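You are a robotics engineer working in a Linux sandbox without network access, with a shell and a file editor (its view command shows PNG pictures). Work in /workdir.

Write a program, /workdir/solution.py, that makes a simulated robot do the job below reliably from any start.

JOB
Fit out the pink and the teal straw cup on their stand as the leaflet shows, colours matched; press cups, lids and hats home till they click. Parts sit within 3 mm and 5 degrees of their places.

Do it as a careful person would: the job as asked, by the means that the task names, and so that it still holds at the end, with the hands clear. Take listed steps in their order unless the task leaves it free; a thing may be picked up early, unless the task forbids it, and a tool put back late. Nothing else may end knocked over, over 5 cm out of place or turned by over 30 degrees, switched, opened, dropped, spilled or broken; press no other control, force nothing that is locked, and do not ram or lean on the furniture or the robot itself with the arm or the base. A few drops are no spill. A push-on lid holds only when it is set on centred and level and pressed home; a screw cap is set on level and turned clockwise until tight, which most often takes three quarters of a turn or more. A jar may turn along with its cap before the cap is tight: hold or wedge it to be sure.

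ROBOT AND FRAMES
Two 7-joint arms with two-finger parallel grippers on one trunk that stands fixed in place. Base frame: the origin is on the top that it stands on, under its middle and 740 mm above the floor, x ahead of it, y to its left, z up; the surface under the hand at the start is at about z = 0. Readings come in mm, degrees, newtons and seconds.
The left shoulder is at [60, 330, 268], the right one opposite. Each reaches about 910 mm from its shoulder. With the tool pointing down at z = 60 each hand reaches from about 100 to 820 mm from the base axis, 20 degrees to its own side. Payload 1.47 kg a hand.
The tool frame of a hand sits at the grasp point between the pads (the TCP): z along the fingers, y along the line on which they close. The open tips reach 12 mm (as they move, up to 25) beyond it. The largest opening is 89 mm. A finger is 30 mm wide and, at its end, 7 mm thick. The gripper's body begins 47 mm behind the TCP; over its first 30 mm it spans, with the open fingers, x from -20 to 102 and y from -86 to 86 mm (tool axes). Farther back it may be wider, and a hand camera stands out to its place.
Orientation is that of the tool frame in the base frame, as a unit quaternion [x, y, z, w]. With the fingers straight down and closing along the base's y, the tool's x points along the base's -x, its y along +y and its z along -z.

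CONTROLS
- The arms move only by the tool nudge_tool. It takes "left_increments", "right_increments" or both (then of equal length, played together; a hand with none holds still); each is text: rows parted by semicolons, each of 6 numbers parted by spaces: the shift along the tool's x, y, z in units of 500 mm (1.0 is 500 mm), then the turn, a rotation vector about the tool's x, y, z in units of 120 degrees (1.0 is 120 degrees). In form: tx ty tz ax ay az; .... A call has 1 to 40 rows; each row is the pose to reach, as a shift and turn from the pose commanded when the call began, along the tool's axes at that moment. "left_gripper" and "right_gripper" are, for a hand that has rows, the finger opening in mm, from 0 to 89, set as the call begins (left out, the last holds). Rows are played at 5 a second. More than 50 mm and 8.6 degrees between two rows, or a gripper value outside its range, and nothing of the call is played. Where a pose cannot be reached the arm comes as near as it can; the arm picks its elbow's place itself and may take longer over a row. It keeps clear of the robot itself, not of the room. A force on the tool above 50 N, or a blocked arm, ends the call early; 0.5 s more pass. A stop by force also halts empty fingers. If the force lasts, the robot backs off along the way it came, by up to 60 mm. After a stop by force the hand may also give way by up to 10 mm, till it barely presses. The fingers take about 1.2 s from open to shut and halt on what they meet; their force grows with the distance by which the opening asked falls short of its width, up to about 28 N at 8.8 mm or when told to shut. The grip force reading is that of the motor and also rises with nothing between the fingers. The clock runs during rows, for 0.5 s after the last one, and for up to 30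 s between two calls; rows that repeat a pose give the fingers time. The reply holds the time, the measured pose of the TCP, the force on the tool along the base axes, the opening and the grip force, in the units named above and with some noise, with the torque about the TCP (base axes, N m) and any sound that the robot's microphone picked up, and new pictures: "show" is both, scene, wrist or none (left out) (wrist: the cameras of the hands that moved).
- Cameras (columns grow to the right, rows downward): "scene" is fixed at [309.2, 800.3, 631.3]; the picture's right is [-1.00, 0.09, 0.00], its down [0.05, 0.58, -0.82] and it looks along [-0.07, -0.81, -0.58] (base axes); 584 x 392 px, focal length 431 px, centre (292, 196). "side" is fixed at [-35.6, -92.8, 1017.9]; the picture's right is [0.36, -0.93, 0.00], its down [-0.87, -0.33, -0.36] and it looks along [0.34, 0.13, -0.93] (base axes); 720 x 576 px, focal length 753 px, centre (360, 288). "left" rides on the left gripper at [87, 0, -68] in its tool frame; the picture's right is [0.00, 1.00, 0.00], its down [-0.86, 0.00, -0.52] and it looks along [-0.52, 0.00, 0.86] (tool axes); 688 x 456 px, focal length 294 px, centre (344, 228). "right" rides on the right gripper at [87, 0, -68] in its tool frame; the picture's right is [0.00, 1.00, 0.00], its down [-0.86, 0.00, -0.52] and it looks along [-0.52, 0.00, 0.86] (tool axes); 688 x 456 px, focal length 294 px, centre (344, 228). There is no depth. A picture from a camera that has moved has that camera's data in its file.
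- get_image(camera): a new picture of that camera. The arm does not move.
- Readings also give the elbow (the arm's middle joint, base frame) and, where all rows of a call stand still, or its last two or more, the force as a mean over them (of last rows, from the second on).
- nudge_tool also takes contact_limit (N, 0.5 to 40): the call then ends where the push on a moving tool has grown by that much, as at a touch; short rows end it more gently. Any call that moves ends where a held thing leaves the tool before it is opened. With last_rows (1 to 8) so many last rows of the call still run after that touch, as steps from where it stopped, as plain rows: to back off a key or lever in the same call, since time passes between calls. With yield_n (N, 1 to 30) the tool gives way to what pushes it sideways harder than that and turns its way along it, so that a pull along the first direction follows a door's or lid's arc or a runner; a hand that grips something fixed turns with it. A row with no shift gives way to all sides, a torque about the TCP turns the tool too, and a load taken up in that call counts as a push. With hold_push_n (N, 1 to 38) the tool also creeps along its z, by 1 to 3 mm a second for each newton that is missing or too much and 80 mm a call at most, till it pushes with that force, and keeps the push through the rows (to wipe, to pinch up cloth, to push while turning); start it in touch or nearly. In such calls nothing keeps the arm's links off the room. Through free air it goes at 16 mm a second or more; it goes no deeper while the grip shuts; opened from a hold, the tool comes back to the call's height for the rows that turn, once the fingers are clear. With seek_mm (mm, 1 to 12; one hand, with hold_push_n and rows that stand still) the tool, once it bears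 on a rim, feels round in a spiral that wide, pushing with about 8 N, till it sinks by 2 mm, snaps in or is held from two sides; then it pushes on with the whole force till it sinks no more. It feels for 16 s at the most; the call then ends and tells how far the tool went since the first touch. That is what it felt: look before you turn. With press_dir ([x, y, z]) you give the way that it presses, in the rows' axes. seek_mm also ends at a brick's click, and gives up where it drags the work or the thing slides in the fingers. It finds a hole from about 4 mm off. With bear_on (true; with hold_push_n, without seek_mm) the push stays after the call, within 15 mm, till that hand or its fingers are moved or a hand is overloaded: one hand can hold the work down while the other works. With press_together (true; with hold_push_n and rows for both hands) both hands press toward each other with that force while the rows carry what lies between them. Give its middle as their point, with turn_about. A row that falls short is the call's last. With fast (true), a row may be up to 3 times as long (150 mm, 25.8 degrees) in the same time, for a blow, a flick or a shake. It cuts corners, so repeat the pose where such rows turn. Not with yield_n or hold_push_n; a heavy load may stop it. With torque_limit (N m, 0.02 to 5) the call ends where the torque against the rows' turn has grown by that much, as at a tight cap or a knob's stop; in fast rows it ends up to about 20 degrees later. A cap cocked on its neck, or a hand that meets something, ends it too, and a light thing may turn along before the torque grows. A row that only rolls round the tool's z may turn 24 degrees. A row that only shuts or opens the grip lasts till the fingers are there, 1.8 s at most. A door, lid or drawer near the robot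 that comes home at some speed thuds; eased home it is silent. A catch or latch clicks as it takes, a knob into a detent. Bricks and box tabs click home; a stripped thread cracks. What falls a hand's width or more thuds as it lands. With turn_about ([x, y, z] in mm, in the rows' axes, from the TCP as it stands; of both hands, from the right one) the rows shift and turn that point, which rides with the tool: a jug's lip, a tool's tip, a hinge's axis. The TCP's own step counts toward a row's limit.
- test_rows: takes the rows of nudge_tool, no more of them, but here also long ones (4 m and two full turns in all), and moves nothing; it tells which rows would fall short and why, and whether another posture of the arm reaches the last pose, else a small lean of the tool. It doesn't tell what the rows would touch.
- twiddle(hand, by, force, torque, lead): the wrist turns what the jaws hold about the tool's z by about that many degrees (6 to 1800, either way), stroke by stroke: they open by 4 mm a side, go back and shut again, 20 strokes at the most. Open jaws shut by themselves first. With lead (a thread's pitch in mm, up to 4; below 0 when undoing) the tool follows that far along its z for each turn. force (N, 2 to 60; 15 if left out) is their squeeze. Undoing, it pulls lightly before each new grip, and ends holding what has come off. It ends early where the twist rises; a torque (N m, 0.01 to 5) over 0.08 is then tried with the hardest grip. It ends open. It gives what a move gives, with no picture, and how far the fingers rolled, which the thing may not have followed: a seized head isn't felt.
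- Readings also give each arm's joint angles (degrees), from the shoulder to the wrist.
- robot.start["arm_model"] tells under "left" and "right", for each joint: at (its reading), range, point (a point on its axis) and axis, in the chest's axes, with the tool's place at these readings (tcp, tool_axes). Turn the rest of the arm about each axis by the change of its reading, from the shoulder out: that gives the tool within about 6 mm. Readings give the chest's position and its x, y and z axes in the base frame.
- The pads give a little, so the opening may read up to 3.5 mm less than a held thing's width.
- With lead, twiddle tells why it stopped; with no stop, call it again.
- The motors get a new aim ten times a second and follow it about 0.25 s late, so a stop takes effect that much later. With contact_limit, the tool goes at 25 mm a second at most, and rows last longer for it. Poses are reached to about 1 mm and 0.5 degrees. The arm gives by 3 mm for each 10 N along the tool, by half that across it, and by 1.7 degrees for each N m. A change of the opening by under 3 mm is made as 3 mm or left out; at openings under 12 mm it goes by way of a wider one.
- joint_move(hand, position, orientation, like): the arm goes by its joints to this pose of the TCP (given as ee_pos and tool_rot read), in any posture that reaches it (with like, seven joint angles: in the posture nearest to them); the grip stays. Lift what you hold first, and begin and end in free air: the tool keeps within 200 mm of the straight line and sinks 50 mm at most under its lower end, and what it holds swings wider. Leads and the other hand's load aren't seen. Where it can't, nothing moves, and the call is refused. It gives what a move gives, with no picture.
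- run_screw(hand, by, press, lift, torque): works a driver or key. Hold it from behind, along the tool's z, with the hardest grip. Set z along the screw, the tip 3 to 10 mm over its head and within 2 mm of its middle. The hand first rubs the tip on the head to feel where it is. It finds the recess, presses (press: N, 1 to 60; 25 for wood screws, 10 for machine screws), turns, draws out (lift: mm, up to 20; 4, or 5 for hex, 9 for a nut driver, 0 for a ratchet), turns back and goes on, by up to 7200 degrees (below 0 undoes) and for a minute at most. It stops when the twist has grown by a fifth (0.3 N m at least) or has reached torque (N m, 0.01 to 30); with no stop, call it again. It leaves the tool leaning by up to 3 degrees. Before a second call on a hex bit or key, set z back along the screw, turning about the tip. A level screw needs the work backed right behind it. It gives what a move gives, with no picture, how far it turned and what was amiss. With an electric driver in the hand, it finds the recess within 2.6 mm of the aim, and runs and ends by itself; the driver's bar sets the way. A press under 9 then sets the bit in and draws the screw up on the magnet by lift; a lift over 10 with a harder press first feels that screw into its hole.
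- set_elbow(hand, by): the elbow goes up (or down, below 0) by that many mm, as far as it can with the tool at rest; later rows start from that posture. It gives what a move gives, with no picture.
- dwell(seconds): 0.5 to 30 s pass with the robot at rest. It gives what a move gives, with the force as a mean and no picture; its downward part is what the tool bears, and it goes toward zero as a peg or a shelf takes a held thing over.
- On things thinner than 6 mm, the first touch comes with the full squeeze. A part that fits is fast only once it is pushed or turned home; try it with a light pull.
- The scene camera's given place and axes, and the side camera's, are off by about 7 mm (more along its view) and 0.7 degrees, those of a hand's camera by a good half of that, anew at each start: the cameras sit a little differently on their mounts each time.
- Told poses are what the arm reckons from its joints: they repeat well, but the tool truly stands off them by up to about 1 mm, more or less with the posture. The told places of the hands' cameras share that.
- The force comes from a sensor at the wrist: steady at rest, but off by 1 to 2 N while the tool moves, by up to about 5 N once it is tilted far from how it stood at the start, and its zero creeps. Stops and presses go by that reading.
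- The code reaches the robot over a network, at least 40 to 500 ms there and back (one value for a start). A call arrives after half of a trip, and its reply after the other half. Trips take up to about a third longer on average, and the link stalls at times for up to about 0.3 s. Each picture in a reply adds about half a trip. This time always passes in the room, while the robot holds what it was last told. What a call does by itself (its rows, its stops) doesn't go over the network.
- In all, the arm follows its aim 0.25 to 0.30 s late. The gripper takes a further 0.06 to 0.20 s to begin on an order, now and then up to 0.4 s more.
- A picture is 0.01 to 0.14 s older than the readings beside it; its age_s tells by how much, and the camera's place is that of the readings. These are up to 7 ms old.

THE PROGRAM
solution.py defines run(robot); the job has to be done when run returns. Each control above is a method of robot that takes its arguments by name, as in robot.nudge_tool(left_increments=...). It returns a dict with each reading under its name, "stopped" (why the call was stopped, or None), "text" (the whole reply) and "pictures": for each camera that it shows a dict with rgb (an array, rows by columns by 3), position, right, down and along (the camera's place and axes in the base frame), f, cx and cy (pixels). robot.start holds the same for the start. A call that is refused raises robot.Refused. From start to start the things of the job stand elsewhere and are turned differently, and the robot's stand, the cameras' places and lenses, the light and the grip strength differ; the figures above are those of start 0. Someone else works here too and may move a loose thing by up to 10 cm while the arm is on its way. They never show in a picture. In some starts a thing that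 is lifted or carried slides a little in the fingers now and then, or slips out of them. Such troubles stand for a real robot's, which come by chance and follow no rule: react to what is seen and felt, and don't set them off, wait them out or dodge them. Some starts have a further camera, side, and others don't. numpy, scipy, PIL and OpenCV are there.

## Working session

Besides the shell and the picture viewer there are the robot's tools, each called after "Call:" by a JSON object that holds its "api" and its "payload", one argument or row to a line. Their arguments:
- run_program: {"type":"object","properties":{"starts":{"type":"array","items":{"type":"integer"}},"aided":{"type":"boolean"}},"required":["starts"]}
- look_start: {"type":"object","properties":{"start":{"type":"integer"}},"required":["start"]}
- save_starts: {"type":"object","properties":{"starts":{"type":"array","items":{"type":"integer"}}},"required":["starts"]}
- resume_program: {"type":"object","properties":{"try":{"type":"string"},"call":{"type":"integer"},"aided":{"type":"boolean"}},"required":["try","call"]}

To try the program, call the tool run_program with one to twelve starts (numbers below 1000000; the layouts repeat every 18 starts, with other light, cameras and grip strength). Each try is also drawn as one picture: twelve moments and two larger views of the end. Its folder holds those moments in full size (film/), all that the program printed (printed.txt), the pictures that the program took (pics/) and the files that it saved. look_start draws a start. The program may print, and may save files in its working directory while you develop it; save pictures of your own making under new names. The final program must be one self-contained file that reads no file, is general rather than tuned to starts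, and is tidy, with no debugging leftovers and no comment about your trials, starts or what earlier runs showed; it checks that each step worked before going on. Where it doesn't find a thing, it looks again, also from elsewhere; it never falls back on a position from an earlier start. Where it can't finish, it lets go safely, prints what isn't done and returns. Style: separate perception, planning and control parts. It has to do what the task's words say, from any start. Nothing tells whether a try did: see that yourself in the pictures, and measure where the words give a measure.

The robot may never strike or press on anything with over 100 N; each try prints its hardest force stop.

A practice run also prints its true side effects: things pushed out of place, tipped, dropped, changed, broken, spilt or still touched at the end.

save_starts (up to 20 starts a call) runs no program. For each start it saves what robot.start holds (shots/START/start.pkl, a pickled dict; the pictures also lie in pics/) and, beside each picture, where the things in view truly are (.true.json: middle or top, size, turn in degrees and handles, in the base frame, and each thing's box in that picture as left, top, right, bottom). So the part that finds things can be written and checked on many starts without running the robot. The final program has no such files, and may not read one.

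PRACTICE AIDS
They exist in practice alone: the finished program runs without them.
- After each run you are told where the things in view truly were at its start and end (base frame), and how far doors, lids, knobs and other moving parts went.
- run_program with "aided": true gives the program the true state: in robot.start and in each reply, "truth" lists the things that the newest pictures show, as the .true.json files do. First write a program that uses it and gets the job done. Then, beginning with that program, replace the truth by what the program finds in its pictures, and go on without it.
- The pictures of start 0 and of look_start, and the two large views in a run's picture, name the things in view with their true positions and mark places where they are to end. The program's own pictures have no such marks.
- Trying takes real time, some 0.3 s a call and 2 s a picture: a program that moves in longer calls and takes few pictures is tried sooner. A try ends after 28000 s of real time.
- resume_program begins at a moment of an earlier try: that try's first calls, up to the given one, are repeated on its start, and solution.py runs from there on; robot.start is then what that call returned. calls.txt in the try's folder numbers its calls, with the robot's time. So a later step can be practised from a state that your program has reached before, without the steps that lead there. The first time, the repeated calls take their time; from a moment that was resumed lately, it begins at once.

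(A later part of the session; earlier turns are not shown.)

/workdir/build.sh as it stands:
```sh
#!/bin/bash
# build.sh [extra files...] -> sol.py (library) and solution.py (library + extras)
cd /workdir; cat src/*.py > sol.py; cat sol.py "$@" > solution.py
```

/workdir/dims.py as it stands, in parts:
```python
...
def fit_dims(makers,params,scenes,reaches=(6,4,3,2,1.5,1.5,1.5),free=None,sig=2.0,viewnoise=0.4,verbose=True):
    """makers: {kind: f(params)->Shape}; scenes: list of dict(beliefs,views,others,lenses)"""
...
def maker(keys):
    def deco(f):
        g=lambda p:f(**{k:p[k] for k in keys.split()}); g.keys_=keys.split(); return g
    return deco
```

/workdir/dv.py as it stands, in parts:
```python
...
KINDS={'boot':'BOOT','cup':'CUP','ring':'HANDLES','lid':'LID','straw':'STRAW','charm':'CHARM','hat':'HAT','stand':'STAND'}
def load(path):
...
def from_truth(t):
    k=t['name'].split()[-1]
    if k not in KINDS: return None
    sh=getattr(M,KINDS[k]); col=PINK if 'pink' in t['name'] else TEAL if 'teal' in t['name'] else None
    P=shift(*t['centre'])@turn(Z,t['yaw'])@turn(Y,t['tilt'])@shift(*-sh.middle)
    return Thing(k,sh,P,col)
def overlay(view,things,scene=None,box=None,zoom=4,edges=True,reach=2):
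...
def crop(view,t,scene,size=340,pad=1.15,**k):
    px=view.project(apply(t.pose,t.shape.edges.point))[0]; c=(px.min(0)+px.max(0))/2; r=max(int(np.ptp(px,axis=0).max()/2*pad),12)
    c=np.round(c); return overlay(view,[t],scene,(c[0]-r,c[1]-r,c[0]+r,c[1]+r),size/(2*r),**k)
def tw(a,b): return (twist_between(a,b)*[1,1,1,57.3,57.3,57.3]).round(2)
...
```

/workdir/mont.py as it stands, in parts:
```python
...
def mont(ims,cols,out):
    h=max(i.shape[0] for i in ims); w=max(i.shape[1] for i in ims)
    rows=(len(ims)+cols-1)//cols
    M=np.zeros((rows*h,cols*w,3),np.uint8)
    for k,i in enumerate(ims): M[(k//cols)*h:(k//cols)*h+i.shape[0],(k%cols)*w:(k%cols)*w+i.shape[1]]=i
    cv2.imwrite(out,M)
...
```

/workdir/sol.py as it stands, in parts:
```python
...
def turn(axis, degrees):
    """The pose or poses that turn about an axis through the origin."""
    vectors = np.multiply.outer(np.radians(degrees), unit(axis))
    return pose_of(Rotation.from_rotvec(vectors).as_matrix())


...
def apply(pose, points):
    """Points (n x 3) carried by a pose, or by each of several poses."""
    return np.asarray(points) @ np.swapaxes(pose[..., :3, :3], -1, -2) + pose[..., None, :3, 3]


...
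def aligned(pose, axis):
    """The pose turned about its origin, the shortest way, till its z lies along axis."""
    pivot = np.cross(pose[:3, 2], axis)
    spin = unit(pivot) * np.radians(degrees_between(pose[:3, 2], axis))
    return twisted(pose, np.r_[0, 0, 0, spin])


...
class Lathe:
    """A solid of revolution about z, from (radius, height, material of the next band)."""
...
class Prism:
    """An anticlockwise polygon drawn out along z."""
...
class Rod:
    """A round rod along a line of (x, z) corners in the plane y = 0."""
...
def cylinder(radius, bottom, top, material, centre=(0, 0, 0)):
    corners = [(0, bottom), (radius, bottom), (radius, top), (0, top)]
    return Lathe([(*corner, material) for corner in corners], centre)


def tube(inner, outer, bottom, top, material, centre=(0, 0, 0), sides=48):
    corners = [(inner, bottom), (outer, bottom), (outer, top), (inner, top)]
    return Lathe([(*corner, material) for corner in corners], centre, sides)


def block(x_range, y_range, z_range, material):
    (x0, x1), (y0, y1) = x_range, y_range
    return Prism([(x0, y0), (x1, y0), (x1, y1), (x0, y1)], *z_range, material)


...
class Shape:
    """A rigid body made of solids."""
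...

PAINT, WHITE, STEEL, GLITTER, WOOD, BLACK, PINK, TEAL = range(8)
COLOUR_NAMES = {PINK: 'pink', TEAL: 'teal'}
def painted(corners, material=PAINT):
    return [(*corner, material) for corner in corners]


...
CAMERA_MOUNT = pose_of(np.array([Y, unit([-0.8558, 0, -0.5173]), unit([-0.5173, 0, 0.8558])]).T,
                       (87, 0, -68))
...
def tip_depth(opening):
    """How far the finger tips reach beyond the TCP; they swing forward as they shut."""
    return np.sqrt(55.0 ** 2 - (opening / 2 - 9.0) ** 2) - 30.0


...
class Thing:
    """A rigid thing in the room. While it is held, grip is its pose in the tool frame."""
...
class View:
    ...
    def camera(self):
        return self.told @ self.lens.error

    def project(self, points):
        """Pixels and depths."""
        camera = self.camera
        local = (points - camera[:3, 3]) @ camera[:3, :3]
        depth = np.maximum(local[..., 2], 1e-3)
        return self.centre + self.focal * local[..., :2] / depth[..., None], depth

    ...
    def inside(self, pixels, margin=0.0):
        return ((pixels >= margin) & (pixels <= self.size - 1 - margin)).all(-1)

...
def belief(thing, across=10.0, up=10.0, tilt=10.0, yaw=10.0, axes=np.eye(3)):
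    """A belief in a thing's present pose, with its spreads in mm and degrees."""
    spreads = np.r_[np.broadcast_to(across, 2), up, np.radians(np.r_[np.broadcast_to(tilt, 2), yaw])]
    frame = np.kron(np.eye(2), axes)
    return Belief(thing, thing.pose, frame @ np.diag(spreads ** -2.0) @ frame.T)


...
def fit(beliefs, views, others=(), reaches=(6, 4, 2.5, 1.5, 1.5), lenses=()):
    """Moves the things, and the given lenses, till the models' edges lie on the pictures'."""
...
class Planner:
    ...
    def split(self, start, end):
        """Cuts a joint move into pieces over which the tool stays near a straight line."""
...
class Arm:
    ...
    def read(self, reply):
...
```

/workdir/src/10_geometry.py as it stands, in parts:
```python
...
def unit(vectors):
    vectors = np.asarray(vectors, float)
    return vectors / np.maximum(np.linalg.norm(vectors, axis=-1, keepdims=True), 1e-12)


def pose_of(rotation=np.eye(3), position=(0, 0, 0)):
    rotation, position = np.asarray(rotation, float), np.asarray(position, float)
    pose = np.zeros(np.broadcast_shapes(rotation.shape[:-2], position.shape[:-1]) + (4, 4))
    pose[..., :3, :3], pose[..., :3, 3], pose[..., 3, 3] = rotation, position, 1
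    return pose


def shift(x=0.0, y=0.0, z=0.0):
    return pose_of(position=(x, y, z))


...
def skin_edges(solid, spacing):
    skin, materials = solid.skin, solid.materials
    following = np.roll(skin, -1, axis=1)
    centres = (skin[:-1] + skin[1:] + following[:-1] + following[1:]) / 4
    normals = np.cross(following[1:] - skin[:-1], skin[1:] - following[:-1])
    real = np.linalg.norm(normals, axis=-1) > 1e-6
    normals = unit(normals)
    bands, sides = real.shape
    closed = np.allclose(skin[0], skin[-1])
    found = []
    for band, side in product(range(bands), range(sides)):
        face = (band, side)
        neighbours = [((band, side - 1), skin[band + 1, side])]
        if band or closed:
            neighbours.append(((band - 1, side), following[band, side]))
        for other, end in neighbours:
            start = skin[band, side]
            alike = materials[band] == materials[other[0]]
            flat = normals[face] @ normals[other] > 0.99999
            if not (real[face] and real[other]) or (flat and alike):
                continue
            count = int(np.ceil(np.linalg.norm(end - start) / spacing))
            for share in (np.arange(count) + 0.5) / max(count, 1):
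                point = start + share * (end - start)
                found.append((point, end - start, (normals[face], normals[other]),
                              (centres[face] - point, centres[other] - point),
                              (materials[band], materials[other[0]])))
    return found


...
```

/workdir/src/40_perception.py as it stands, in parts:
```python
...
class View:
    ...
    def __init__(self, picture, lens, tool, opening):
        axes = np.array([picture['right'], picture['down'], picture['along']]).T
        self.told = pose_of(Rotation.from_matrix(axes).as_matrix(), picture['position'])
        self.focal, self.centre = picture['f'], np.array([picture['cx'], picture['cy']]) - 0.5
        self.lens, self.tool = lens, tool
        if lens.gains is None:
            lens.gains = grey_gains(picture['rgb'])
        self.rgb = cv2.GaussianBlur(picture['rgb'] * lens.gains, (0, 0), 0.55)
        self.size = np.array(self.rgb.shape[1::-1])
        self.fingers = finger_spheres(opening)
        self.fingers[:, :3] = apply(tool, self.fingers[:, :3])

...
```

View /workdir/v/a.png

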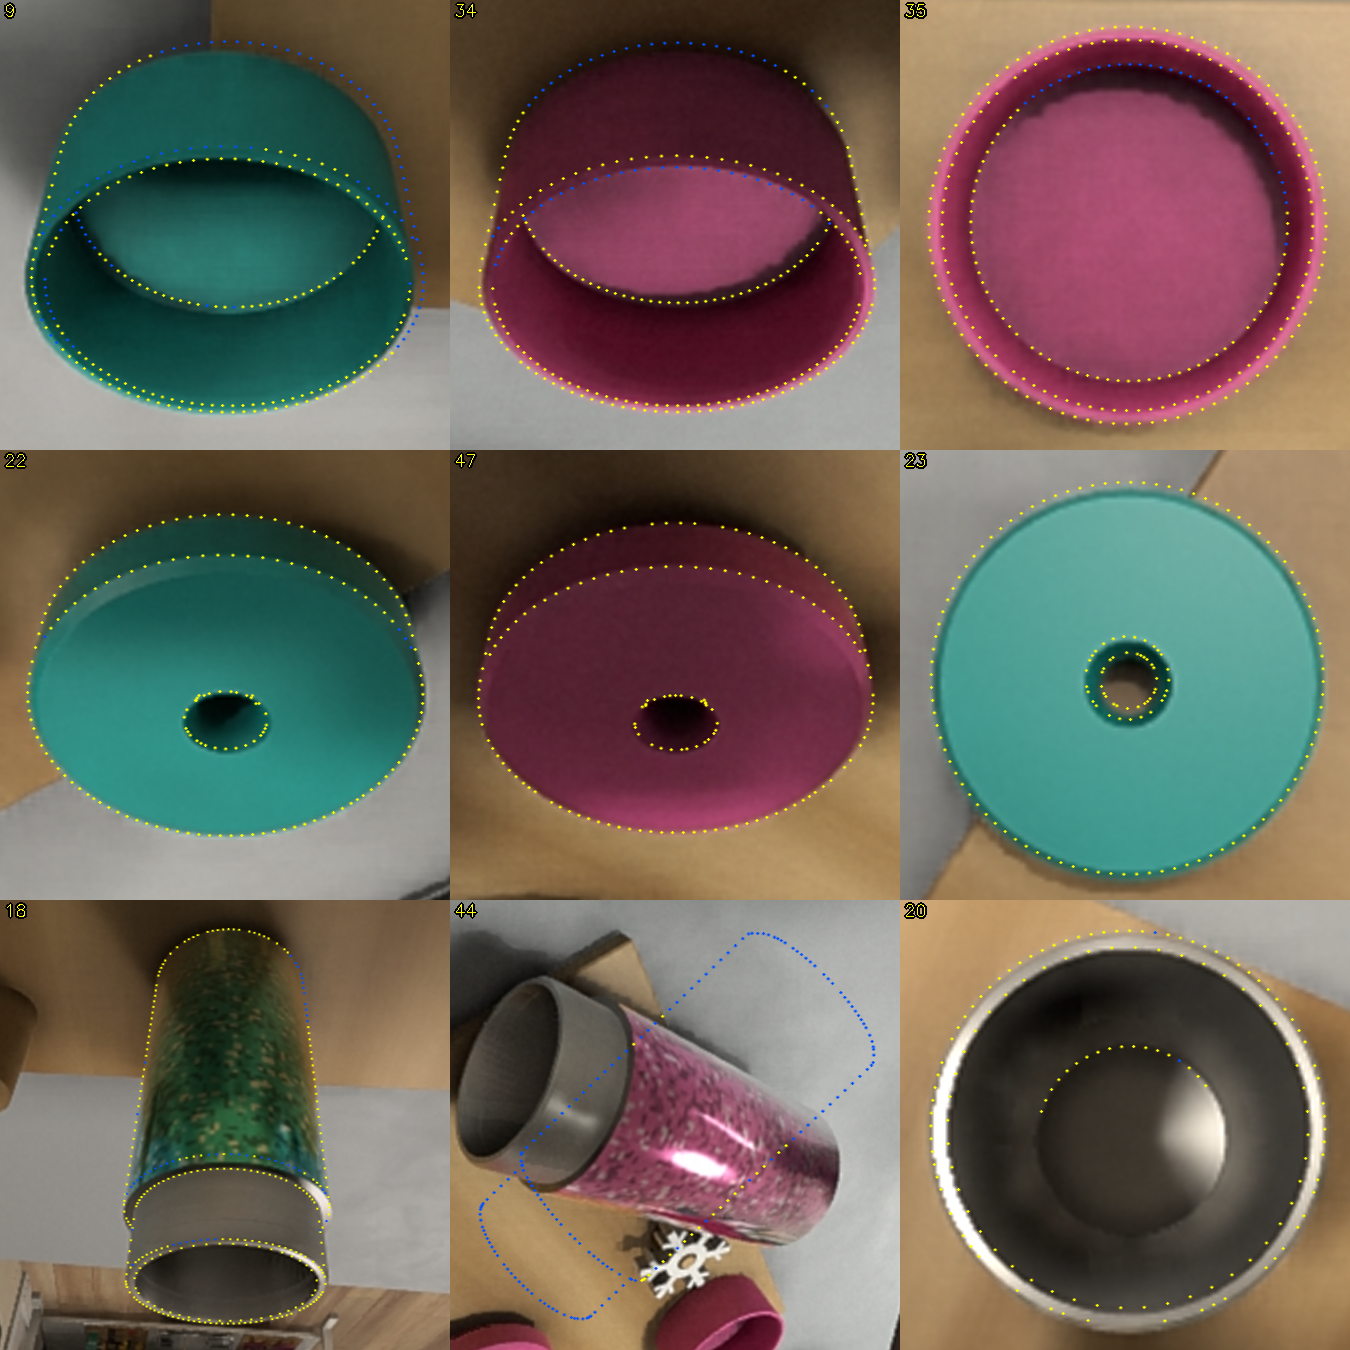

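View /workdir/v/b.png

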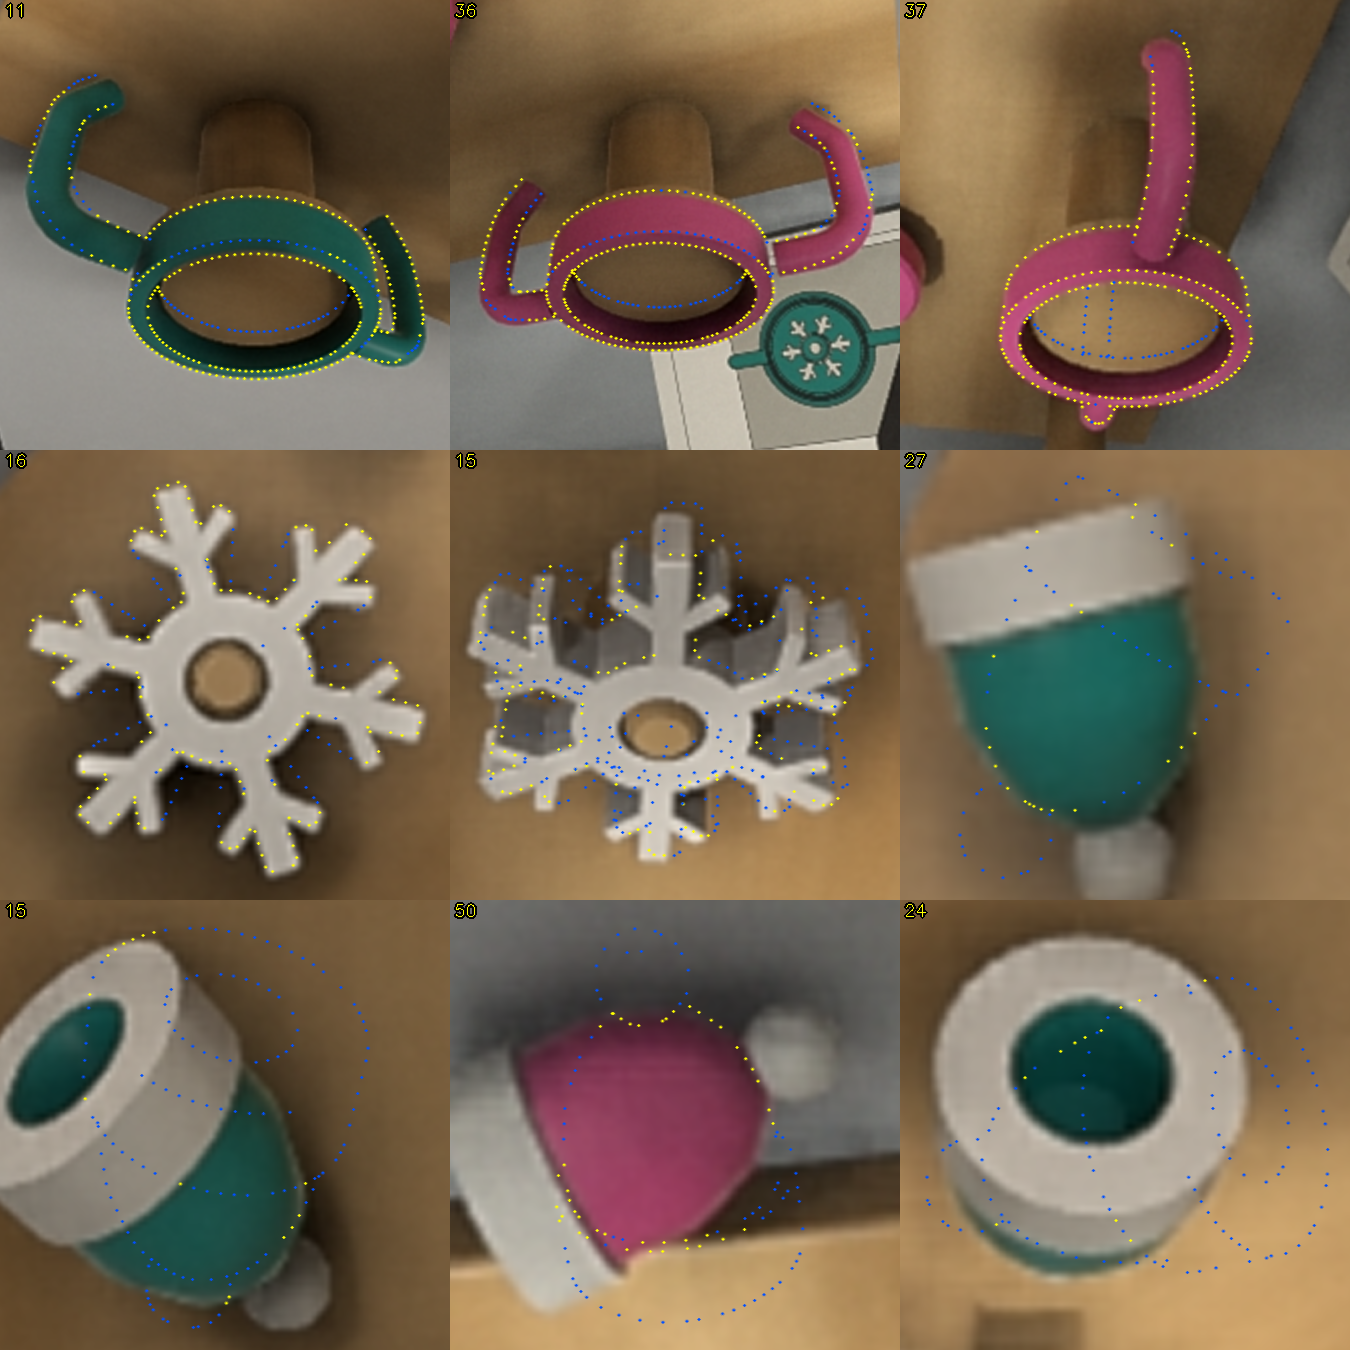

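```bash
cd /workdir && cat > t.py <<'E'
from dims import *
import sys
V,T,L,P=pickle.load(open('/tmp/s10.pkl','rb'))
things=[Thing(n,getattr(M,KINDS[n]),p,c) for n,p,c in P]
TT=[t for t in T if t['name'].split()[-1] in KINDS]
for th,t in zip(things,TT):
    if t['tilt']>20:
        best=[]
        vs=[v for v in V if np.linalg.norm(v.camera[:3,3]-t['centre'])<260 and v.inside(v.project(np.array([t['centre']]))[0],40)[0]][:6]
        for y in range(0,360,20):
            th.pose=from_truth({**t,'yaw':y}).pose; r=fit([belief(th,3,1,3,10)],vs,things,reaches=(10,7,5,3,2))[0]; best.append((r.support,y,th.pose))
        b=max(best,key=lambda x:x[0]); th.pose=b[2]; print(t['name'],t['yaw'],b[:2],th.middle,t['centre'])
pickle.dump((V,T,L,[(t.name,t.pose,t.colour) for t in things]),open('/tmp/s10.pkl','wb'))
E
time python3 t.py
cat > t2.py <<'E'
from dims import *
import sys
V,T,L,P=pickle.load(open('/tmp/s10.pkl','rb'))
if sys.argv[1]=='0':
    for v,v0 in zip(V,load('runs/008_start10/log.pkl')[1]): v.told=v0.told
things=[Thing(n,getattr(M,KINDS[n]),p,c) for n,p,c in P]
@maker('off s_ri s_ro s_h lx ly')
def stand(off,s_ri,s_ro,s_h,lx,ly):
    return Shape(block((-lx,lx),(-ly,ly),(0,s_h),WHITE),tube(s_ri,s_ro,s_h,25,PINK,(-off,0,0)),tube(s_ri,s_ro,s_h,25,TEAL,(off,0,0)))
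@maker('b_r b_h b_ri b_rf b_f b_r0')
def boot(b_r,b_h,b_ri,b_rf,b_f,b_r0): return Shape(Lathe(painted([(0,0),(b_r0,0),(b_r,b_h),(b_ri,b_h),(b_rf,b_f),(0,b_f)])))
@maker('c_r c_z1 c_z2 c_rn c_h c_ri c_f')
def cup(c_r,c_z1,c_z2,c_rn,c_h,c_ri,c_f): return Shape(Lathe(painted([(0,0)],STEEL)+painted([(c_r,0)],GLITTER)+painted([(c_r,c_z1),(c_rn,c_z2),(c_rn,c_h),(c_ri,c_h),(c_ri,c_f),(0,c_f)],STEEL)))
@maker('l_r l_z0 l_z1 l_rt l_h l_rh')
def lid(l_r,l_z0,l_z1,l_rt,l_h,l_rh): return Shape(Lathe(painted([(4.5,0),(21.5,0),(21.5,l_z0),(l_r,l_z0),(l_r,l_z1),(l_rt,l_h),(l_rh,l_h),(4.5,14)])))
@maker('r_ri r_ro r_z0 r_rr x1 z1 x2 z2 x3 z3 x4 z4 x5 z5 z0')
def ring(r_ri,r_ro,r_z0,r_rr,x1,z1,x2,z2,x3,z3,x4,z4,x5,z5,z0):
    sp=np.array([(28,z0),(x1,z1),(x2,z2),(x3,z3),(x4,z4),(x5,z5)])
    return Shape(tube(r_ri,r_ro,r_z0,57,PAINT),Rod(sp,r_rr,PAINT),Rod(sp*[-1,1],r_rr,PAINT))
@maker('h_rh h_r h_zb h_r0 h_r1 h_r2 h_r3 h_r4 h_pz h_pr')
def hat(h_rh,h_r,h_zb,h_r0,h_r1,h_r2,h_r3,h_r4,h_pz,h_pr):
    a=np.radians([-55,-25,5,35,65]); pom=[(h_pr*np.cos(x),h_pz+h_pr*np.sin(x)) for x in a]
    return Shape(Lathe(painted([(h_rh,0),(h_r,0),(h_r,h_zb)],WHITE)+painted([(h_r0,h_zb),(h_r1,10),(h_r2,14),(h_r3,17),(h_r4,19.5)])+painted(pom+[(0,h_pz+h_pr)],WHITE)+painted([(0,12),(4.3,12)]),sides=32),spacing=1.5)
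@maker('f_h f_w f_L f_hub f_a f_bx f_by f_cx f_cy f_d f_rh')
def charm(f_h,f_w,f_L,f_hub,f_a,f_bx,f_by,f_cx,f_cy,f_d,f_rh):
    half=[(f_hub*0.98,f_w),(f_a,f_w),(f_bx,f_by),(f_cx,f_cy),(f_d,f_w),(f_L,f_w)]
    arm=[(x,-y) for x,y in half]+half[::-1]+[(f_hub*0.866,f_hub*0.5)]
    return Shape(Prism(np.vstack([apply(turn(Z,60*k),np.c_[arm,np.zeros(len(arm))])[:,:2] for k in range(6)]),0,f_h,WHITE),spacing=1.5)
p=dict(off=68,s_ri=31.2,s_ro=34.9,s_h=15.1,lx=120.1,ly=55,b_r=30,b_h=26,b_ri=28,b_rf=27.4,b_f=3,b_r0=29.5,c_r=27,c_z1=95,c_z2=97,c_rn=24,c_h=115,c_ri=22,c_f=3,
 l_r=28.5,l_z0=8,l_z1=16,l_rt=26.5,l_h=18.01,l_rh=6,r_ri=24.7,r_ro=29,r_z0=45.1,r_rr=4,z0=51,x1=44,z1=51,x2=52,z2=44,x3=54,z3=30,x4=52,z4=15,x5=44,z5=4,
 h_rh=4.8,h_r=9,h_zb=6.1,h_r0=8,h_r1=7.8,h_r2=7,h_r3=5.6,h_r4=3.6,h_pz=23.7,h_pr=3.2,f_h=8,f_w=1.7,f_L=21,f_hub=9.2,f_a=13,f_bx=16.1,f_by=5.7,f_cx=17.8,f_cy=4.4,f_d=15.8,f_rh=4.4)
B=[belief(t,3,0.02 if t.name in('stand','boot','lid') or (t.name=='cup' and t.colour==TEAL) else 1,0.02 if t.name in ('stand','boot','lid','charm') else 2,5) for t in things if t.name!='straw']
for b in B:
    t=b.thing
    if t.name in('stand','boot','lid','charm') or (t.name=='cup' and t.colour==TEAL):
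        b.pose=aligned(t.pose,Z); b.pose[2,3]={'stand':0,'charm':17}.get(t.name,8)
posts=[Thing('post',Shape(cylinder(23,0,50,WOOD),spacing=50),t.pose) for t in things if t.name=='ring']
sc=dict(beliefs=B,views=V,others=things+posts,lenses=list(L.values()))
fit_dims(dict(stand=stand,boot=boot,cup=cup,lid=lid,ring=ring,hat=hat,charm=charm),p,[sc],reaches=(5,4,3,2,2,1.5,1.5),viewnoise=0.6)
print([tw(np.eye(4),l.error) for l in L.values()]); print(np.std([tw(v.told0,v.told) for v in V],axis=0))
for t in things: print(t.name,t.pose[:3,3].round(1),t.pose[:3,2].round(3))
g=lambda n,c:[t for t in things if t.name==n and (t.colour==c or (t.colour is None and (t.pose[1,3]>100)==(c==TEAL)))][0]
if sys.argv[1]=='1':
  mont([lab(crop(V[k],g(n,c),things+posts,400,edges=False),k) for k,n,c in [(9,'boot',TEAL),(22,'lid',TEAL),(18,'cup',TEAL),(44,'cup',PINK),(11,'ring',TEAL),(36,'ring',PINK),(16,'charm',TEAL),(15,'charm',TEAL),(27,'hat',TEAL),(15,'hat',TEAL),(50,'hat',PINK),(45,'cup',PINK)]],4,'v/b.png')
E
(python3 t2.py 0 > /tmp/o0 &  python3 t2.py 1 > /tmp/o1; wait); head -3 /tmp/o0; cat /tmp/o1
```

```text
pink glitter cup 15.0 (np.float64(0.5141864096817879), 300) [ 230.51280765 -253.03355737   35.09315042] [230.0, -253.0, 35.0]
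pink straw hat 95.0 (np.float64(0.405178466390224), 20) [344.55276102 -36.83490176   7.54026145] [344.0, -37.0, 7.0]
teal straw hat -100.0 (np.float64(0.46114993970866874), 340) [217.78353988 396.62502046  15.50039796] [218.0, 397.0, 15.0]
n 50167 mad px 0.369 {'off': '68.14±0.03', 's_ri': '31.43±0.02', 's_ro': '34.81±0.02', 's_h': '15.49±0.02', 'lx': '119.70±0.05', 'ly': '54.83±0.02', 'b_r': '29.89±0.01', 'b_h': '25.66±0.03', 'b_ri': '28.25±0.01', 'b_rf': '27.27±0.03', 'b_f': '3.74±0.05', 'b_r0': '28.91±0.02', 'c_r': '26.61±0.02', 'c_z1': '96.64±0.05', 'c_z2': '94.87±0.10', 'c_rn': '22.48±0.04', 'c_h': '115.05±0.06', 'c_ri': '22.22±0.03', 'c_f': '5.92±0.96', 'l_r': '28.43±0.01', 'l_z0': '7.39±0.03', 'l_z1': '16.05±0.03', 'l_rt': '26.79±0.04', 'l_h': '17.74±0.03', 'l_rh': '6.18±0.02', 'r_ri': '24.89±0.02', 'r_ro': '28.96±0.02', 'r_z0': '46.18±0.02', 'r_rr': '4.22±0.01', 'z0': '52.02±0.07', 'x1': '45.35±0.12', 'z1': '51.44±0.05', 'x2': '51.78±0.06', 'z2': '44.89±0.11', 'x3': '52.27±0.04', 'z3': '31.64±0.83', 'x4': '51.83±0.06', 'z4': '18.23±0.14', 'x5': '42.84±1.00', 'z5': '4.24±1.56', 'h_rh': '4.89±0.03', 'h_r': '9.52±0.02', 'h_zb': '6.24±0.03', 'h_r0': '7.86±0.06', 'h_r1': '8.38±0.05', 'h_r2': '7.56±0.05', 'h_r3': '6.34±0.05', 'h_r4': '4.16±0.07', 'h_pz': '23.57±0.05', 'h_pr': '3.36±0.03', 'f_h': '7.70±0.03', 'f_w': '1.65±0.01', 'f_L': '20.87±0.02', 'f_hub': '9.27±0.01', 'f_a': '13.06±0.09', 'f_bx': '16.36±0.03', 'f_by': '5.63±0.02', 'f_cx': '17.72±0.02', 'f_cy': '4.39±0.03', 'f_d': '15.40±0.03', 'f_rh': '4.40±2.00'}
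[array([ 1.22,  2.45,  3.85,  0.23,  0.14, -0.07]), array([ 2.12, -3.79, -1.26,  0.02, -0.16,  0.48])]
[0.4584689  0.422047   0.31381562 0.06273805 0.05075156 0.03917901]
n 50433 mad px 0.367 {'off': '68.07±0.03', 's_ri': '31.40±0.02', 's_ro': '34.77±0.02', 's_h': '15.49±0.02', 'lx': '119.58±0.05', 'ly': '54.77±0.02', 'b_r': '29.85±0.01', 'b_h': '25.51±0.03', 'b_ri': '28.22±0.01', 'b_rf': '27.25±0.03', 'b_f': '3.61±0.05', 'b_r0': '28.95±0.02', 'c_r': '26.75±0.02', 'c_z1': '96.32±0.05', 'c_z2': '95.41±0.07', 'c_rn': '23.57±0.03', 'c_h': '114.47±0.06', 'c_ri': '22.20±0.03', 'c_f': '6.93±1.00', 'l_r': '28.41±0.01', 'l_z0': '7.34±0.03', 'l_z1': '15.99±0.03', 'l_rt': '26.77±0.04', 'l_h': '17.67±0.03', 'l_rh': '6.17±0.02', 'r_ri': '24.86±0.02', 'r_ro': '28.93±0.02', 'r_z0': '46.18±0.02', 'r_rr': '4.21±0.01', 'z0': '52.03±0.07', 'x1': '45.31±0.12', 'z1': '51.45±0.05', 'x2': '51.68±0.06', 'z2': '44.99±0.11', 'x3': '52.22±0.04', 'z3': '32.94±0.78', 'x4': '51.79±0.06', 'z4': '18.32±0.14', 'x5': '42.81±0.99', 'z5': '4.30±1.54', 'h_rh': '4.88±0.03', 'h_r': '9.51±0.02', 'h_zb': '6.23±0.03', 'h_r0': '7.85±0.06', 'h_r1': '8.38±0.05', 'h_r2': '7.54±0.05', 'h_r3': '6.33±0.05', 'h_r4': '4.14±0.07', 'h_pz': '23.57±0.05', 'h_pr': '3.37±0.03', 'f_h': '7.70±0.03', 'f_w': '1.65±0.01', 'f_L': '20.86±0.02', 'f_hub': '9.27±0.01', 'f_a': '13.05±0.09', 'f_bx': '16.35±0.03', 'f_by': '5.63±0.02', 'f_cx': '17.71±0.02', 'f_cy': '4.39±0.03', 'f_d': '15.39±0.03', 'f_rh': '4.40±2.00'}
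[array([ 1.26,  2.66,  4.8 ,  0.24,  0.17, -0.14]), array([ 1.93, -3.44, -1.19,  0.04, -0.12,  0.44])]
[0.27574967 0.35070838 0.304748   0.06910041 0.05533419 0.06233958]
stand [322.8 103.3  -0.3] [-0.001 -0.001  1.   ]
boot [ 253.  -101.     8.1] [-0.    -0.001  1.   ]
ring [ 422.5 -128.8   11.7] [-0.001 -0.002  1.   ]
straw [ 425.3 -268.6    8.4] [-0.002 -0.001  1.   ]
charm [ 246.7 -175.8   16.8] [-0.  0.  1.]
boot [216.8 257.6   8.1] [-0.  0.  1.]
ring [417.  327.7  11.5] [0.003 0.002 1.   ]
straw [406.  467.8   8.7] [-0.002 -0.011  1.   ]
charm [237.1 356.9  16.6] [-0.  0.  1.]
cup [ 201.7 -203.9   34.2] [ 0.503 -0.864  0.002]
lid [ 338.7 -178.5    8. ] [-0. -0.  1.]
hat [331.5 -39.1  10.8] [ 0.949  0.187 -0.253]
cup [323.4 443.1   8.1] [-0.003 -0.004  1.   ]
lid [309.5 248.5   8. ] [0. 0. 1.]
hat [208.8 406.4  18.5] [ 0.662 -0.7   -0.269]
real	0m8.464s
user	0m8.171s
sys	0m0.408s
```

View /workdir/v/b.png

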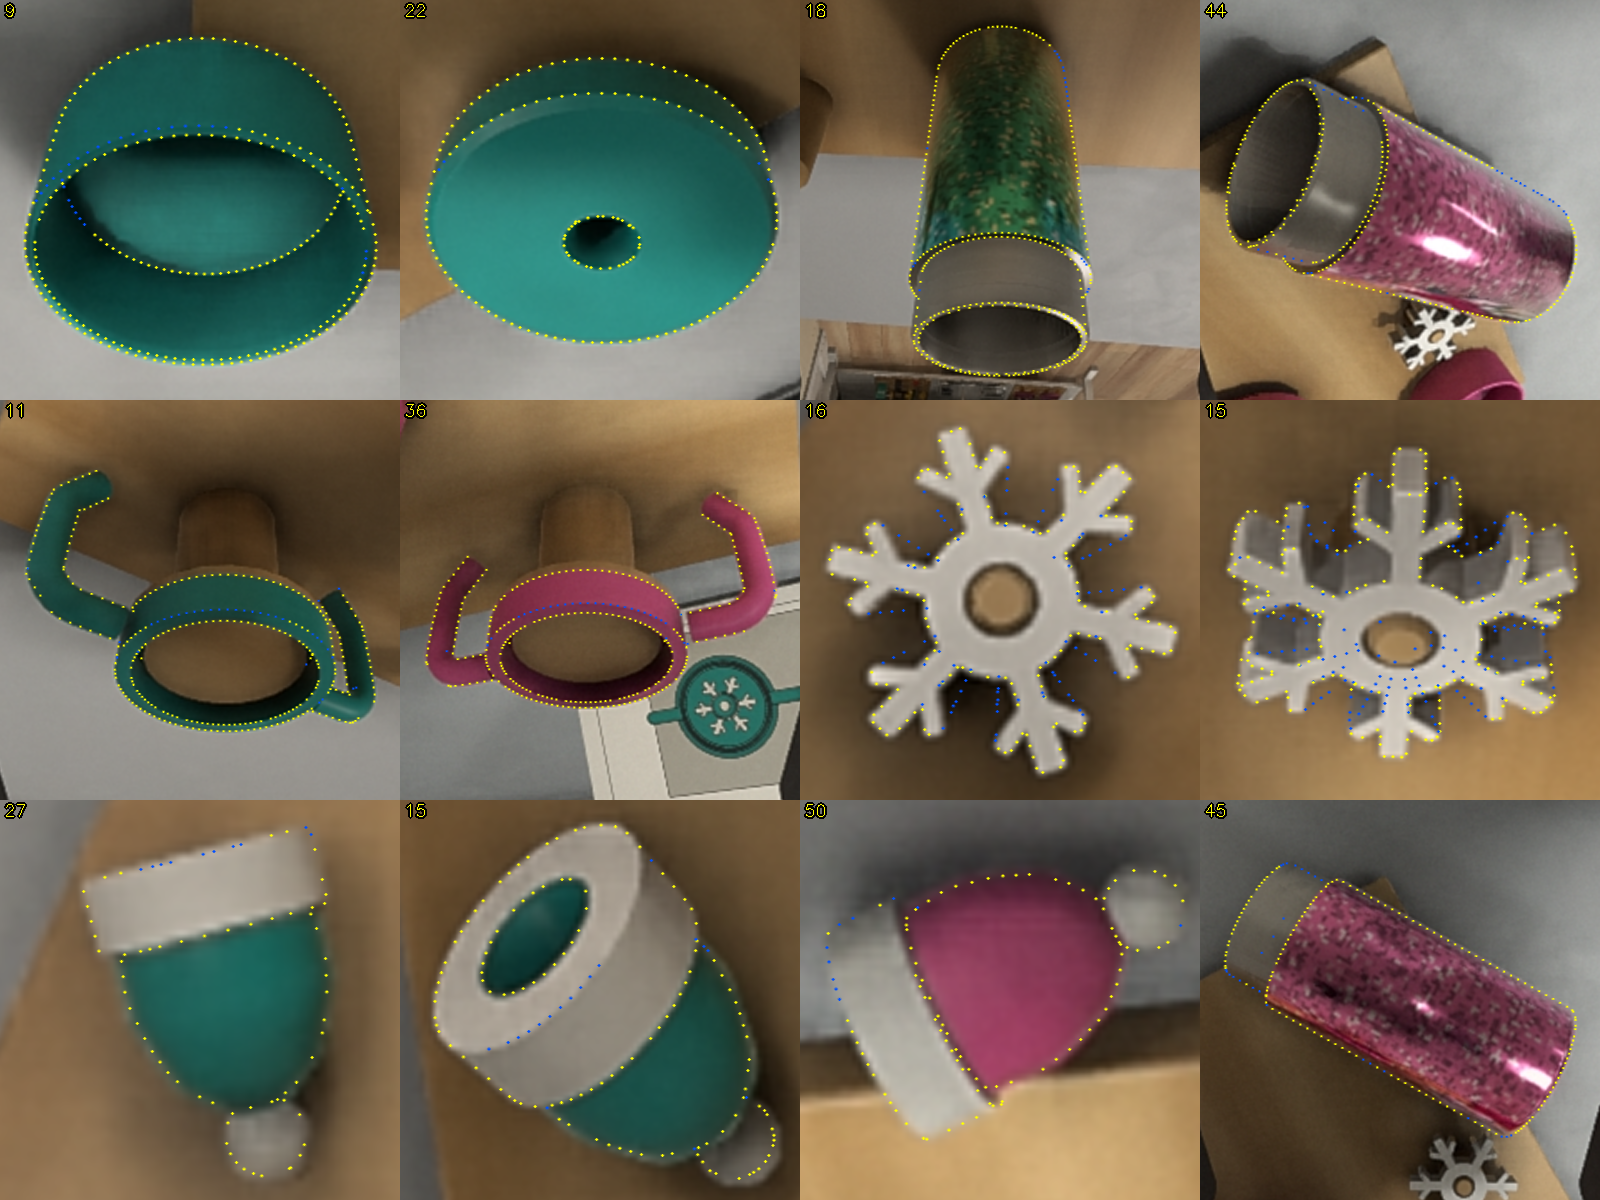

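```bash
cd /workdir && cat > src/20_parts.py <<'E'

# =====================================================================================
# Models. A part's origin is the middle of its underside, its z axis points up when fitted.
# =====================================================================================

PAINT, WHITE, STEEL, GLITTER, WOOD, PINK, TEAL = range(7)
COLOUR_NAMES = {PINK: 'pink', TEAL: 'teal'}


def made_of(material, *corners):
    return [(*corner, material) for corner in corners]


def snowflake_outline():
    half_arm = [(9.1, 1.7), (13.05, 1.7), (16.35, 5.65), (17.7, 4.4), (15.4, 1.7), (20.9, 1.7)]
    arm = [(x, -y) for x, y in half_arm] + half_arm[::-1] + [(8.03, 4.64)]
    return np.vstack([apply(turn(Z, 60 * k), np.c_[arm, np.zeros(len(arm))])[:, :2]
                      for k in range(6)])


def handle(side):
    spine = [(28, 52), (45.3, 51.5), (51.7, 45), (52.2, 32), (51.8, 18.3), (43.2, 5), (41.5, 2.5)]
    return Rod([(side * x, z) for x, z in spine], 4.2, PAINT)


BOOT = Shape(Lathe(made_of(PAINT, (0, 0), (29, 0), (29.9, 25.8), (28.2, 25.8), (27.3, 3.8),
                           (0, 3.8))))
CUP = Shape(Lathe(made_of(STEEL, (0, 0)) + made_of(GLITTER, (26.8, 0))
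                  + made_of(STEEL, (26.8, 96.3), (23.9, 96.4), (23.9, 114.8), (22.2, 114.8),
                            (22.2, 4), (0, 4))))
HANDLES = Shape(tube(24.85, 28.95, 46.1, 57, PAINT), handle(1), handle(-1))
LID = Shape(Lathe(made_of(PAINT, (4.5, 0), (21.5, 0), (21.5, 7.6), (28.4, 7.6), (28.4, 16.2),
                          (26.8, 17.9), (6.2, 17.9), (4.5, 14))))
STRAW = Shape(tube(3, 4, 0, 165, PAINT, sides=24))
CHARM = Shape(Prism(snowflake_outline(), 0, 7.8, WHITE), spacing=1.5)
HAT = Shape(Lathe(made_of(WHITE, (4.9, 0), (9.5, 0), (9.5, 6.2))
                  + made_of(PAINT, (8.5, 6.2), (8.35, 10), (7.55, 14), (6.3, 17), (4.15, 19.5))
                  + made_of(WHITE, (1.9, 20.8), (3.05, 22.2), (3.35, 23.9), (2.75, 25.5),
                            (1.4, 26.6), (0, 26.9))
                  + made_of(PAINT, (0, 12), (4.3, 12)), sides=32), spacing=1.5)

STAND_TOP = 15.5
SEAT_OFFSETS = {PINK: -68.0, TEAL: 68.0}
STAND = Shape(block((-119.8, 119.8), (-54.8, 54.8), (0, STAND_TOP), WHITE),
              *(tube(31.35, 34.85, STAND_TOP, 25, colour, (x, 0, 0))
                for colour, x in SEAT_OFFSETS.items()))
BOARD_TOP = 8.0
E
python3 - <<'E'
s=open('/workdir/src/10_geometry.py').read()
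s=s.replace("flat = normals[face] @ normals[other] > 0.99999","flat = abs(normals[face] @ normals[other]) > 0.99999")
s=s.replace("""    normals = unit(normals)
    bands, sides""","""    normals = unit(normals)
    if isinstance(solid, Prism):
        normals[0], normals[2] = -Z, Z
    bands, sides""")
open('/workdir/src/10_geometry.py','w').write(s)
s=open('/workdir/src/40_perception.py').read()
s=s.replace("""        axes = np.array([picture['right'], picture['down'], picture['along']]).T
        self.told = pose_of(Rotation.from_matrix(axes).as_matrix(), picture['position'])
""","""        self.told = tool @ CAMERA_MOUNT
""")
open('/workdir/src/40_perception.py','w').write(s)
E
./build.sh; cat > t2.py <<'E'
from dims import *
V,T,L,P=pickle.load(open('/tmp/s10.pkl','rb'))
things=[Thing(n,getattr(M,KINDS[n]),p,c) for n,p,c in P]
print([t for t in T if 'board' in t['name'] or 'leaf' in t['name']])
def mk(sg):
  @maker('bx by px py p_r p_rf p_z0 p_z1 p_rb p_z2 sx sy s_r s_z gx gy g_r g_z')
  def board(bx,by,px,py,p_r,p_rf,p_z0,p_z1,p_rb,p_z2,sx,sy,s_r,s_z,gx,gy,g_r,g_z):
    return Shape(block((-bx,bx),(-by,by),(0,8),WOOD),Lathe(made_of(WOOD,(0,8),(p_r,8),(p_r,p_z0),(p_rf,p_z0),(p_rf,p_z1),(p_rb,p_z1),(p_rb,p_z2),(0,p_z2)),(px,sg*py,0)),cylinder(s_r,8,s_z,WOOD,(sx,sg*sy,0)),cylinder(g_r,8,g_z,WOOD,(gx,sg*gy,0)))
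  return board
p=dict(bx=124.1,by=124.1,px=85,py=50,p_r=14,p_rf=27,p_z0=54.1,p_z1=58,p_rb=23,p_z2=63,sx=90,sy=-90,s_r=10,s_z=55,gx=-90,gy=0,g_r=7,g_z=17.1)
bs=[Thing('bp',None,shift(337,-177,0)@turn(Z,-1)),Thing('bt',None,shift(326,368,0)@turn(Z,7))]
sc=dict(beliefs=[belief(b,3,0.02,0.02,2) for b in bs],views=V,others=things,lenses=[])
fit_dims(dict(bp=mk(1),bt=mk(-1)),p,[sc],reaches=(8,8,6,5,4,3,2,2,1.5),viewnoise=0.1,sig=1)
print([b.pose[:3,3] for b in bs])
mont([lab(overlay(V[k],[b],things+bs,box,2,False),k) for k,b,box in [(21,bs[1],(200,280,540,456)),(46,bs[0],(200,280,540,456)),(33,bs[0],(160,250,500,426)),(17,bs[1],(280,130,620,306))]]+[overlay(V[k],[b],things+bs,None,1,False) for k,b in ((2,bs[0]),(28,bs[1]))],2,'v/b.png')
E
python3 t2.py
```

```text
[{'name': 'teal parts board', 'centre': [327.0, 367.0, 32.0], 'size': [250.0, 250.0, 63.0], 'yaw': -83.0, 'tilt': 0, 'foot_top_z': [0.0, 63.0]}, {'name': 'pink parts board', 'centre': [337.0, -177.0, 32.0], 'size': [250.0, 250.0, 63.0], 'yaw': -91.0, 'tilt': 0, 'foot_top_z': [0.0, 63.0]}, {'name': 'leaflet', 'centre': [588.0, 44.0, 133.0], 'size': [420.0, 193.0, 265.0], 'yaw': -89.0, 'tilt': 0, 'foot_top_z': [0.0, 265.0]}]
n 12516 mad px 0.526 {'bx': '124.43±0.02', 'by': '124.45±0.02', 'px': '85.06±0.04', 'py': '49.97±0.03', 'p_r': '15.72±0.02', 'p_rf': '27.81±0.04', 'p_z0': '54.19±0.04', 'p_z1': '57.84±0.03', 'p_rb': '22.24±0.04', 'p_z2': '63.31±0.04', 'sx': '90.23±0.04', 'sy': '-90.00±0.03', 's_r': '11.88±0.02', 's_z': '50.14±0.04', 'gx': '-91.48±0.06', 'gy': '0.64±0.08', 'g_r': '6.73±0.05', 'g_z': '16.90±0.27'}
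[array([ 336.63003252, -177.28660466,   -0.09409378]), array([326.33963174, 367.17891545,  -0.11565254])]
```

View /workdir/v/b.png

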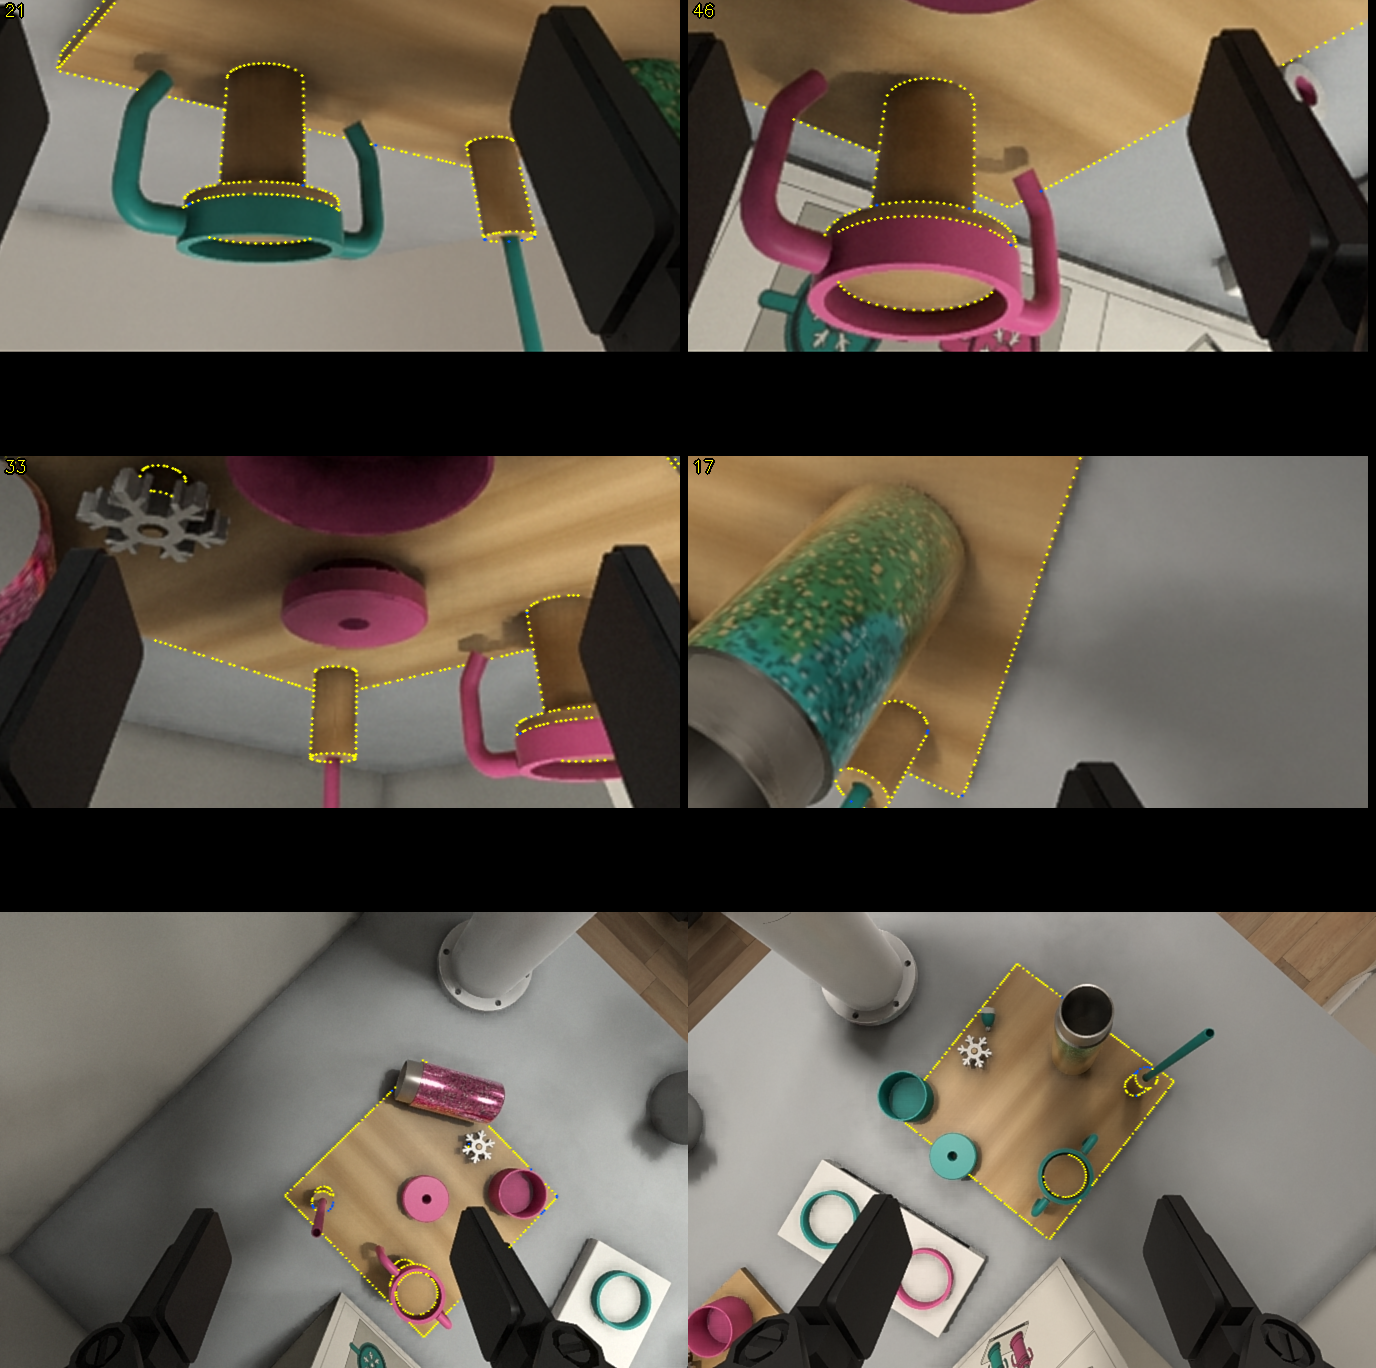

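```bash
cd /workdir && python3 - <<'E'
s=open('/workdir/src/20_parts.py').read()
s=s.replace("PAINT, WHITE, STEEL, GLITTER, WOOD, PINK, TEAL = range(7)","PAINT, WHITE, STEEL, GLITTER, WOOD, BLACK, PINK, TEAL = range(8)")
s=s.replace("BOARD_TOP = 8.0\n",'''BOARD_TOP = 8.0


def parts_board(side):
    """A board with a post for the handles, a holder for the straw and a peg for the charm."""
    post = made_of(WOOD, (0, 8), (16, 8), (16, 54), (28, 54), (28, 58), (22.3, 58), (22.3, 63),
                   (0, 63))
    return Shape(block((-124.6, 124.6), (-124.6, 124.6), (0, BOARD_TOP), WOOD),
                 Lathe(post, (85, 50 * side, 0)), cylinder(12, 8, 50, WOOD, (90, -90 * side, 0)),
                 cylinder(7, 8, 17, WOOD, (-90, 0, 0)))


BOARDS = {PINK: parts_board(1), TEAL: parts_board(-1)}
''')
open('/workdir/src/20_parts.py','w').write(s)
E
./build.sh; cat > t2.py <<'E'
from dims import *
V,T,L,P=pickle.load(open('/tmp/s10.pkl','rb'))
ims=[]
for k in (7,32):
    v=V[k]; v.raw=(255*(v.raw/255.)**0.5).astype(np.uint8); w=88.8; tip=tip_depth(w)
    im=overlay(v,[],None,(100,285,270,456),4)
    for x in (-15,15):
        for y in (-w/2,-w/2-7):
            for z in (tip,tip-20,tip-38):
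                p=v.project(apply(v.tool,[(x,y,z)]))[0][0]; cv2.circle(im,(int((p[0]-100)*4+1.5),int((p[1]-285)*4+1.5)),2,(0,255,255) if x>0 else (0,0,255),-1)
    ims.append(im)
mont(ims,2,'v/b.png')
E
python3 t2.py
```

```text
(no output)
```

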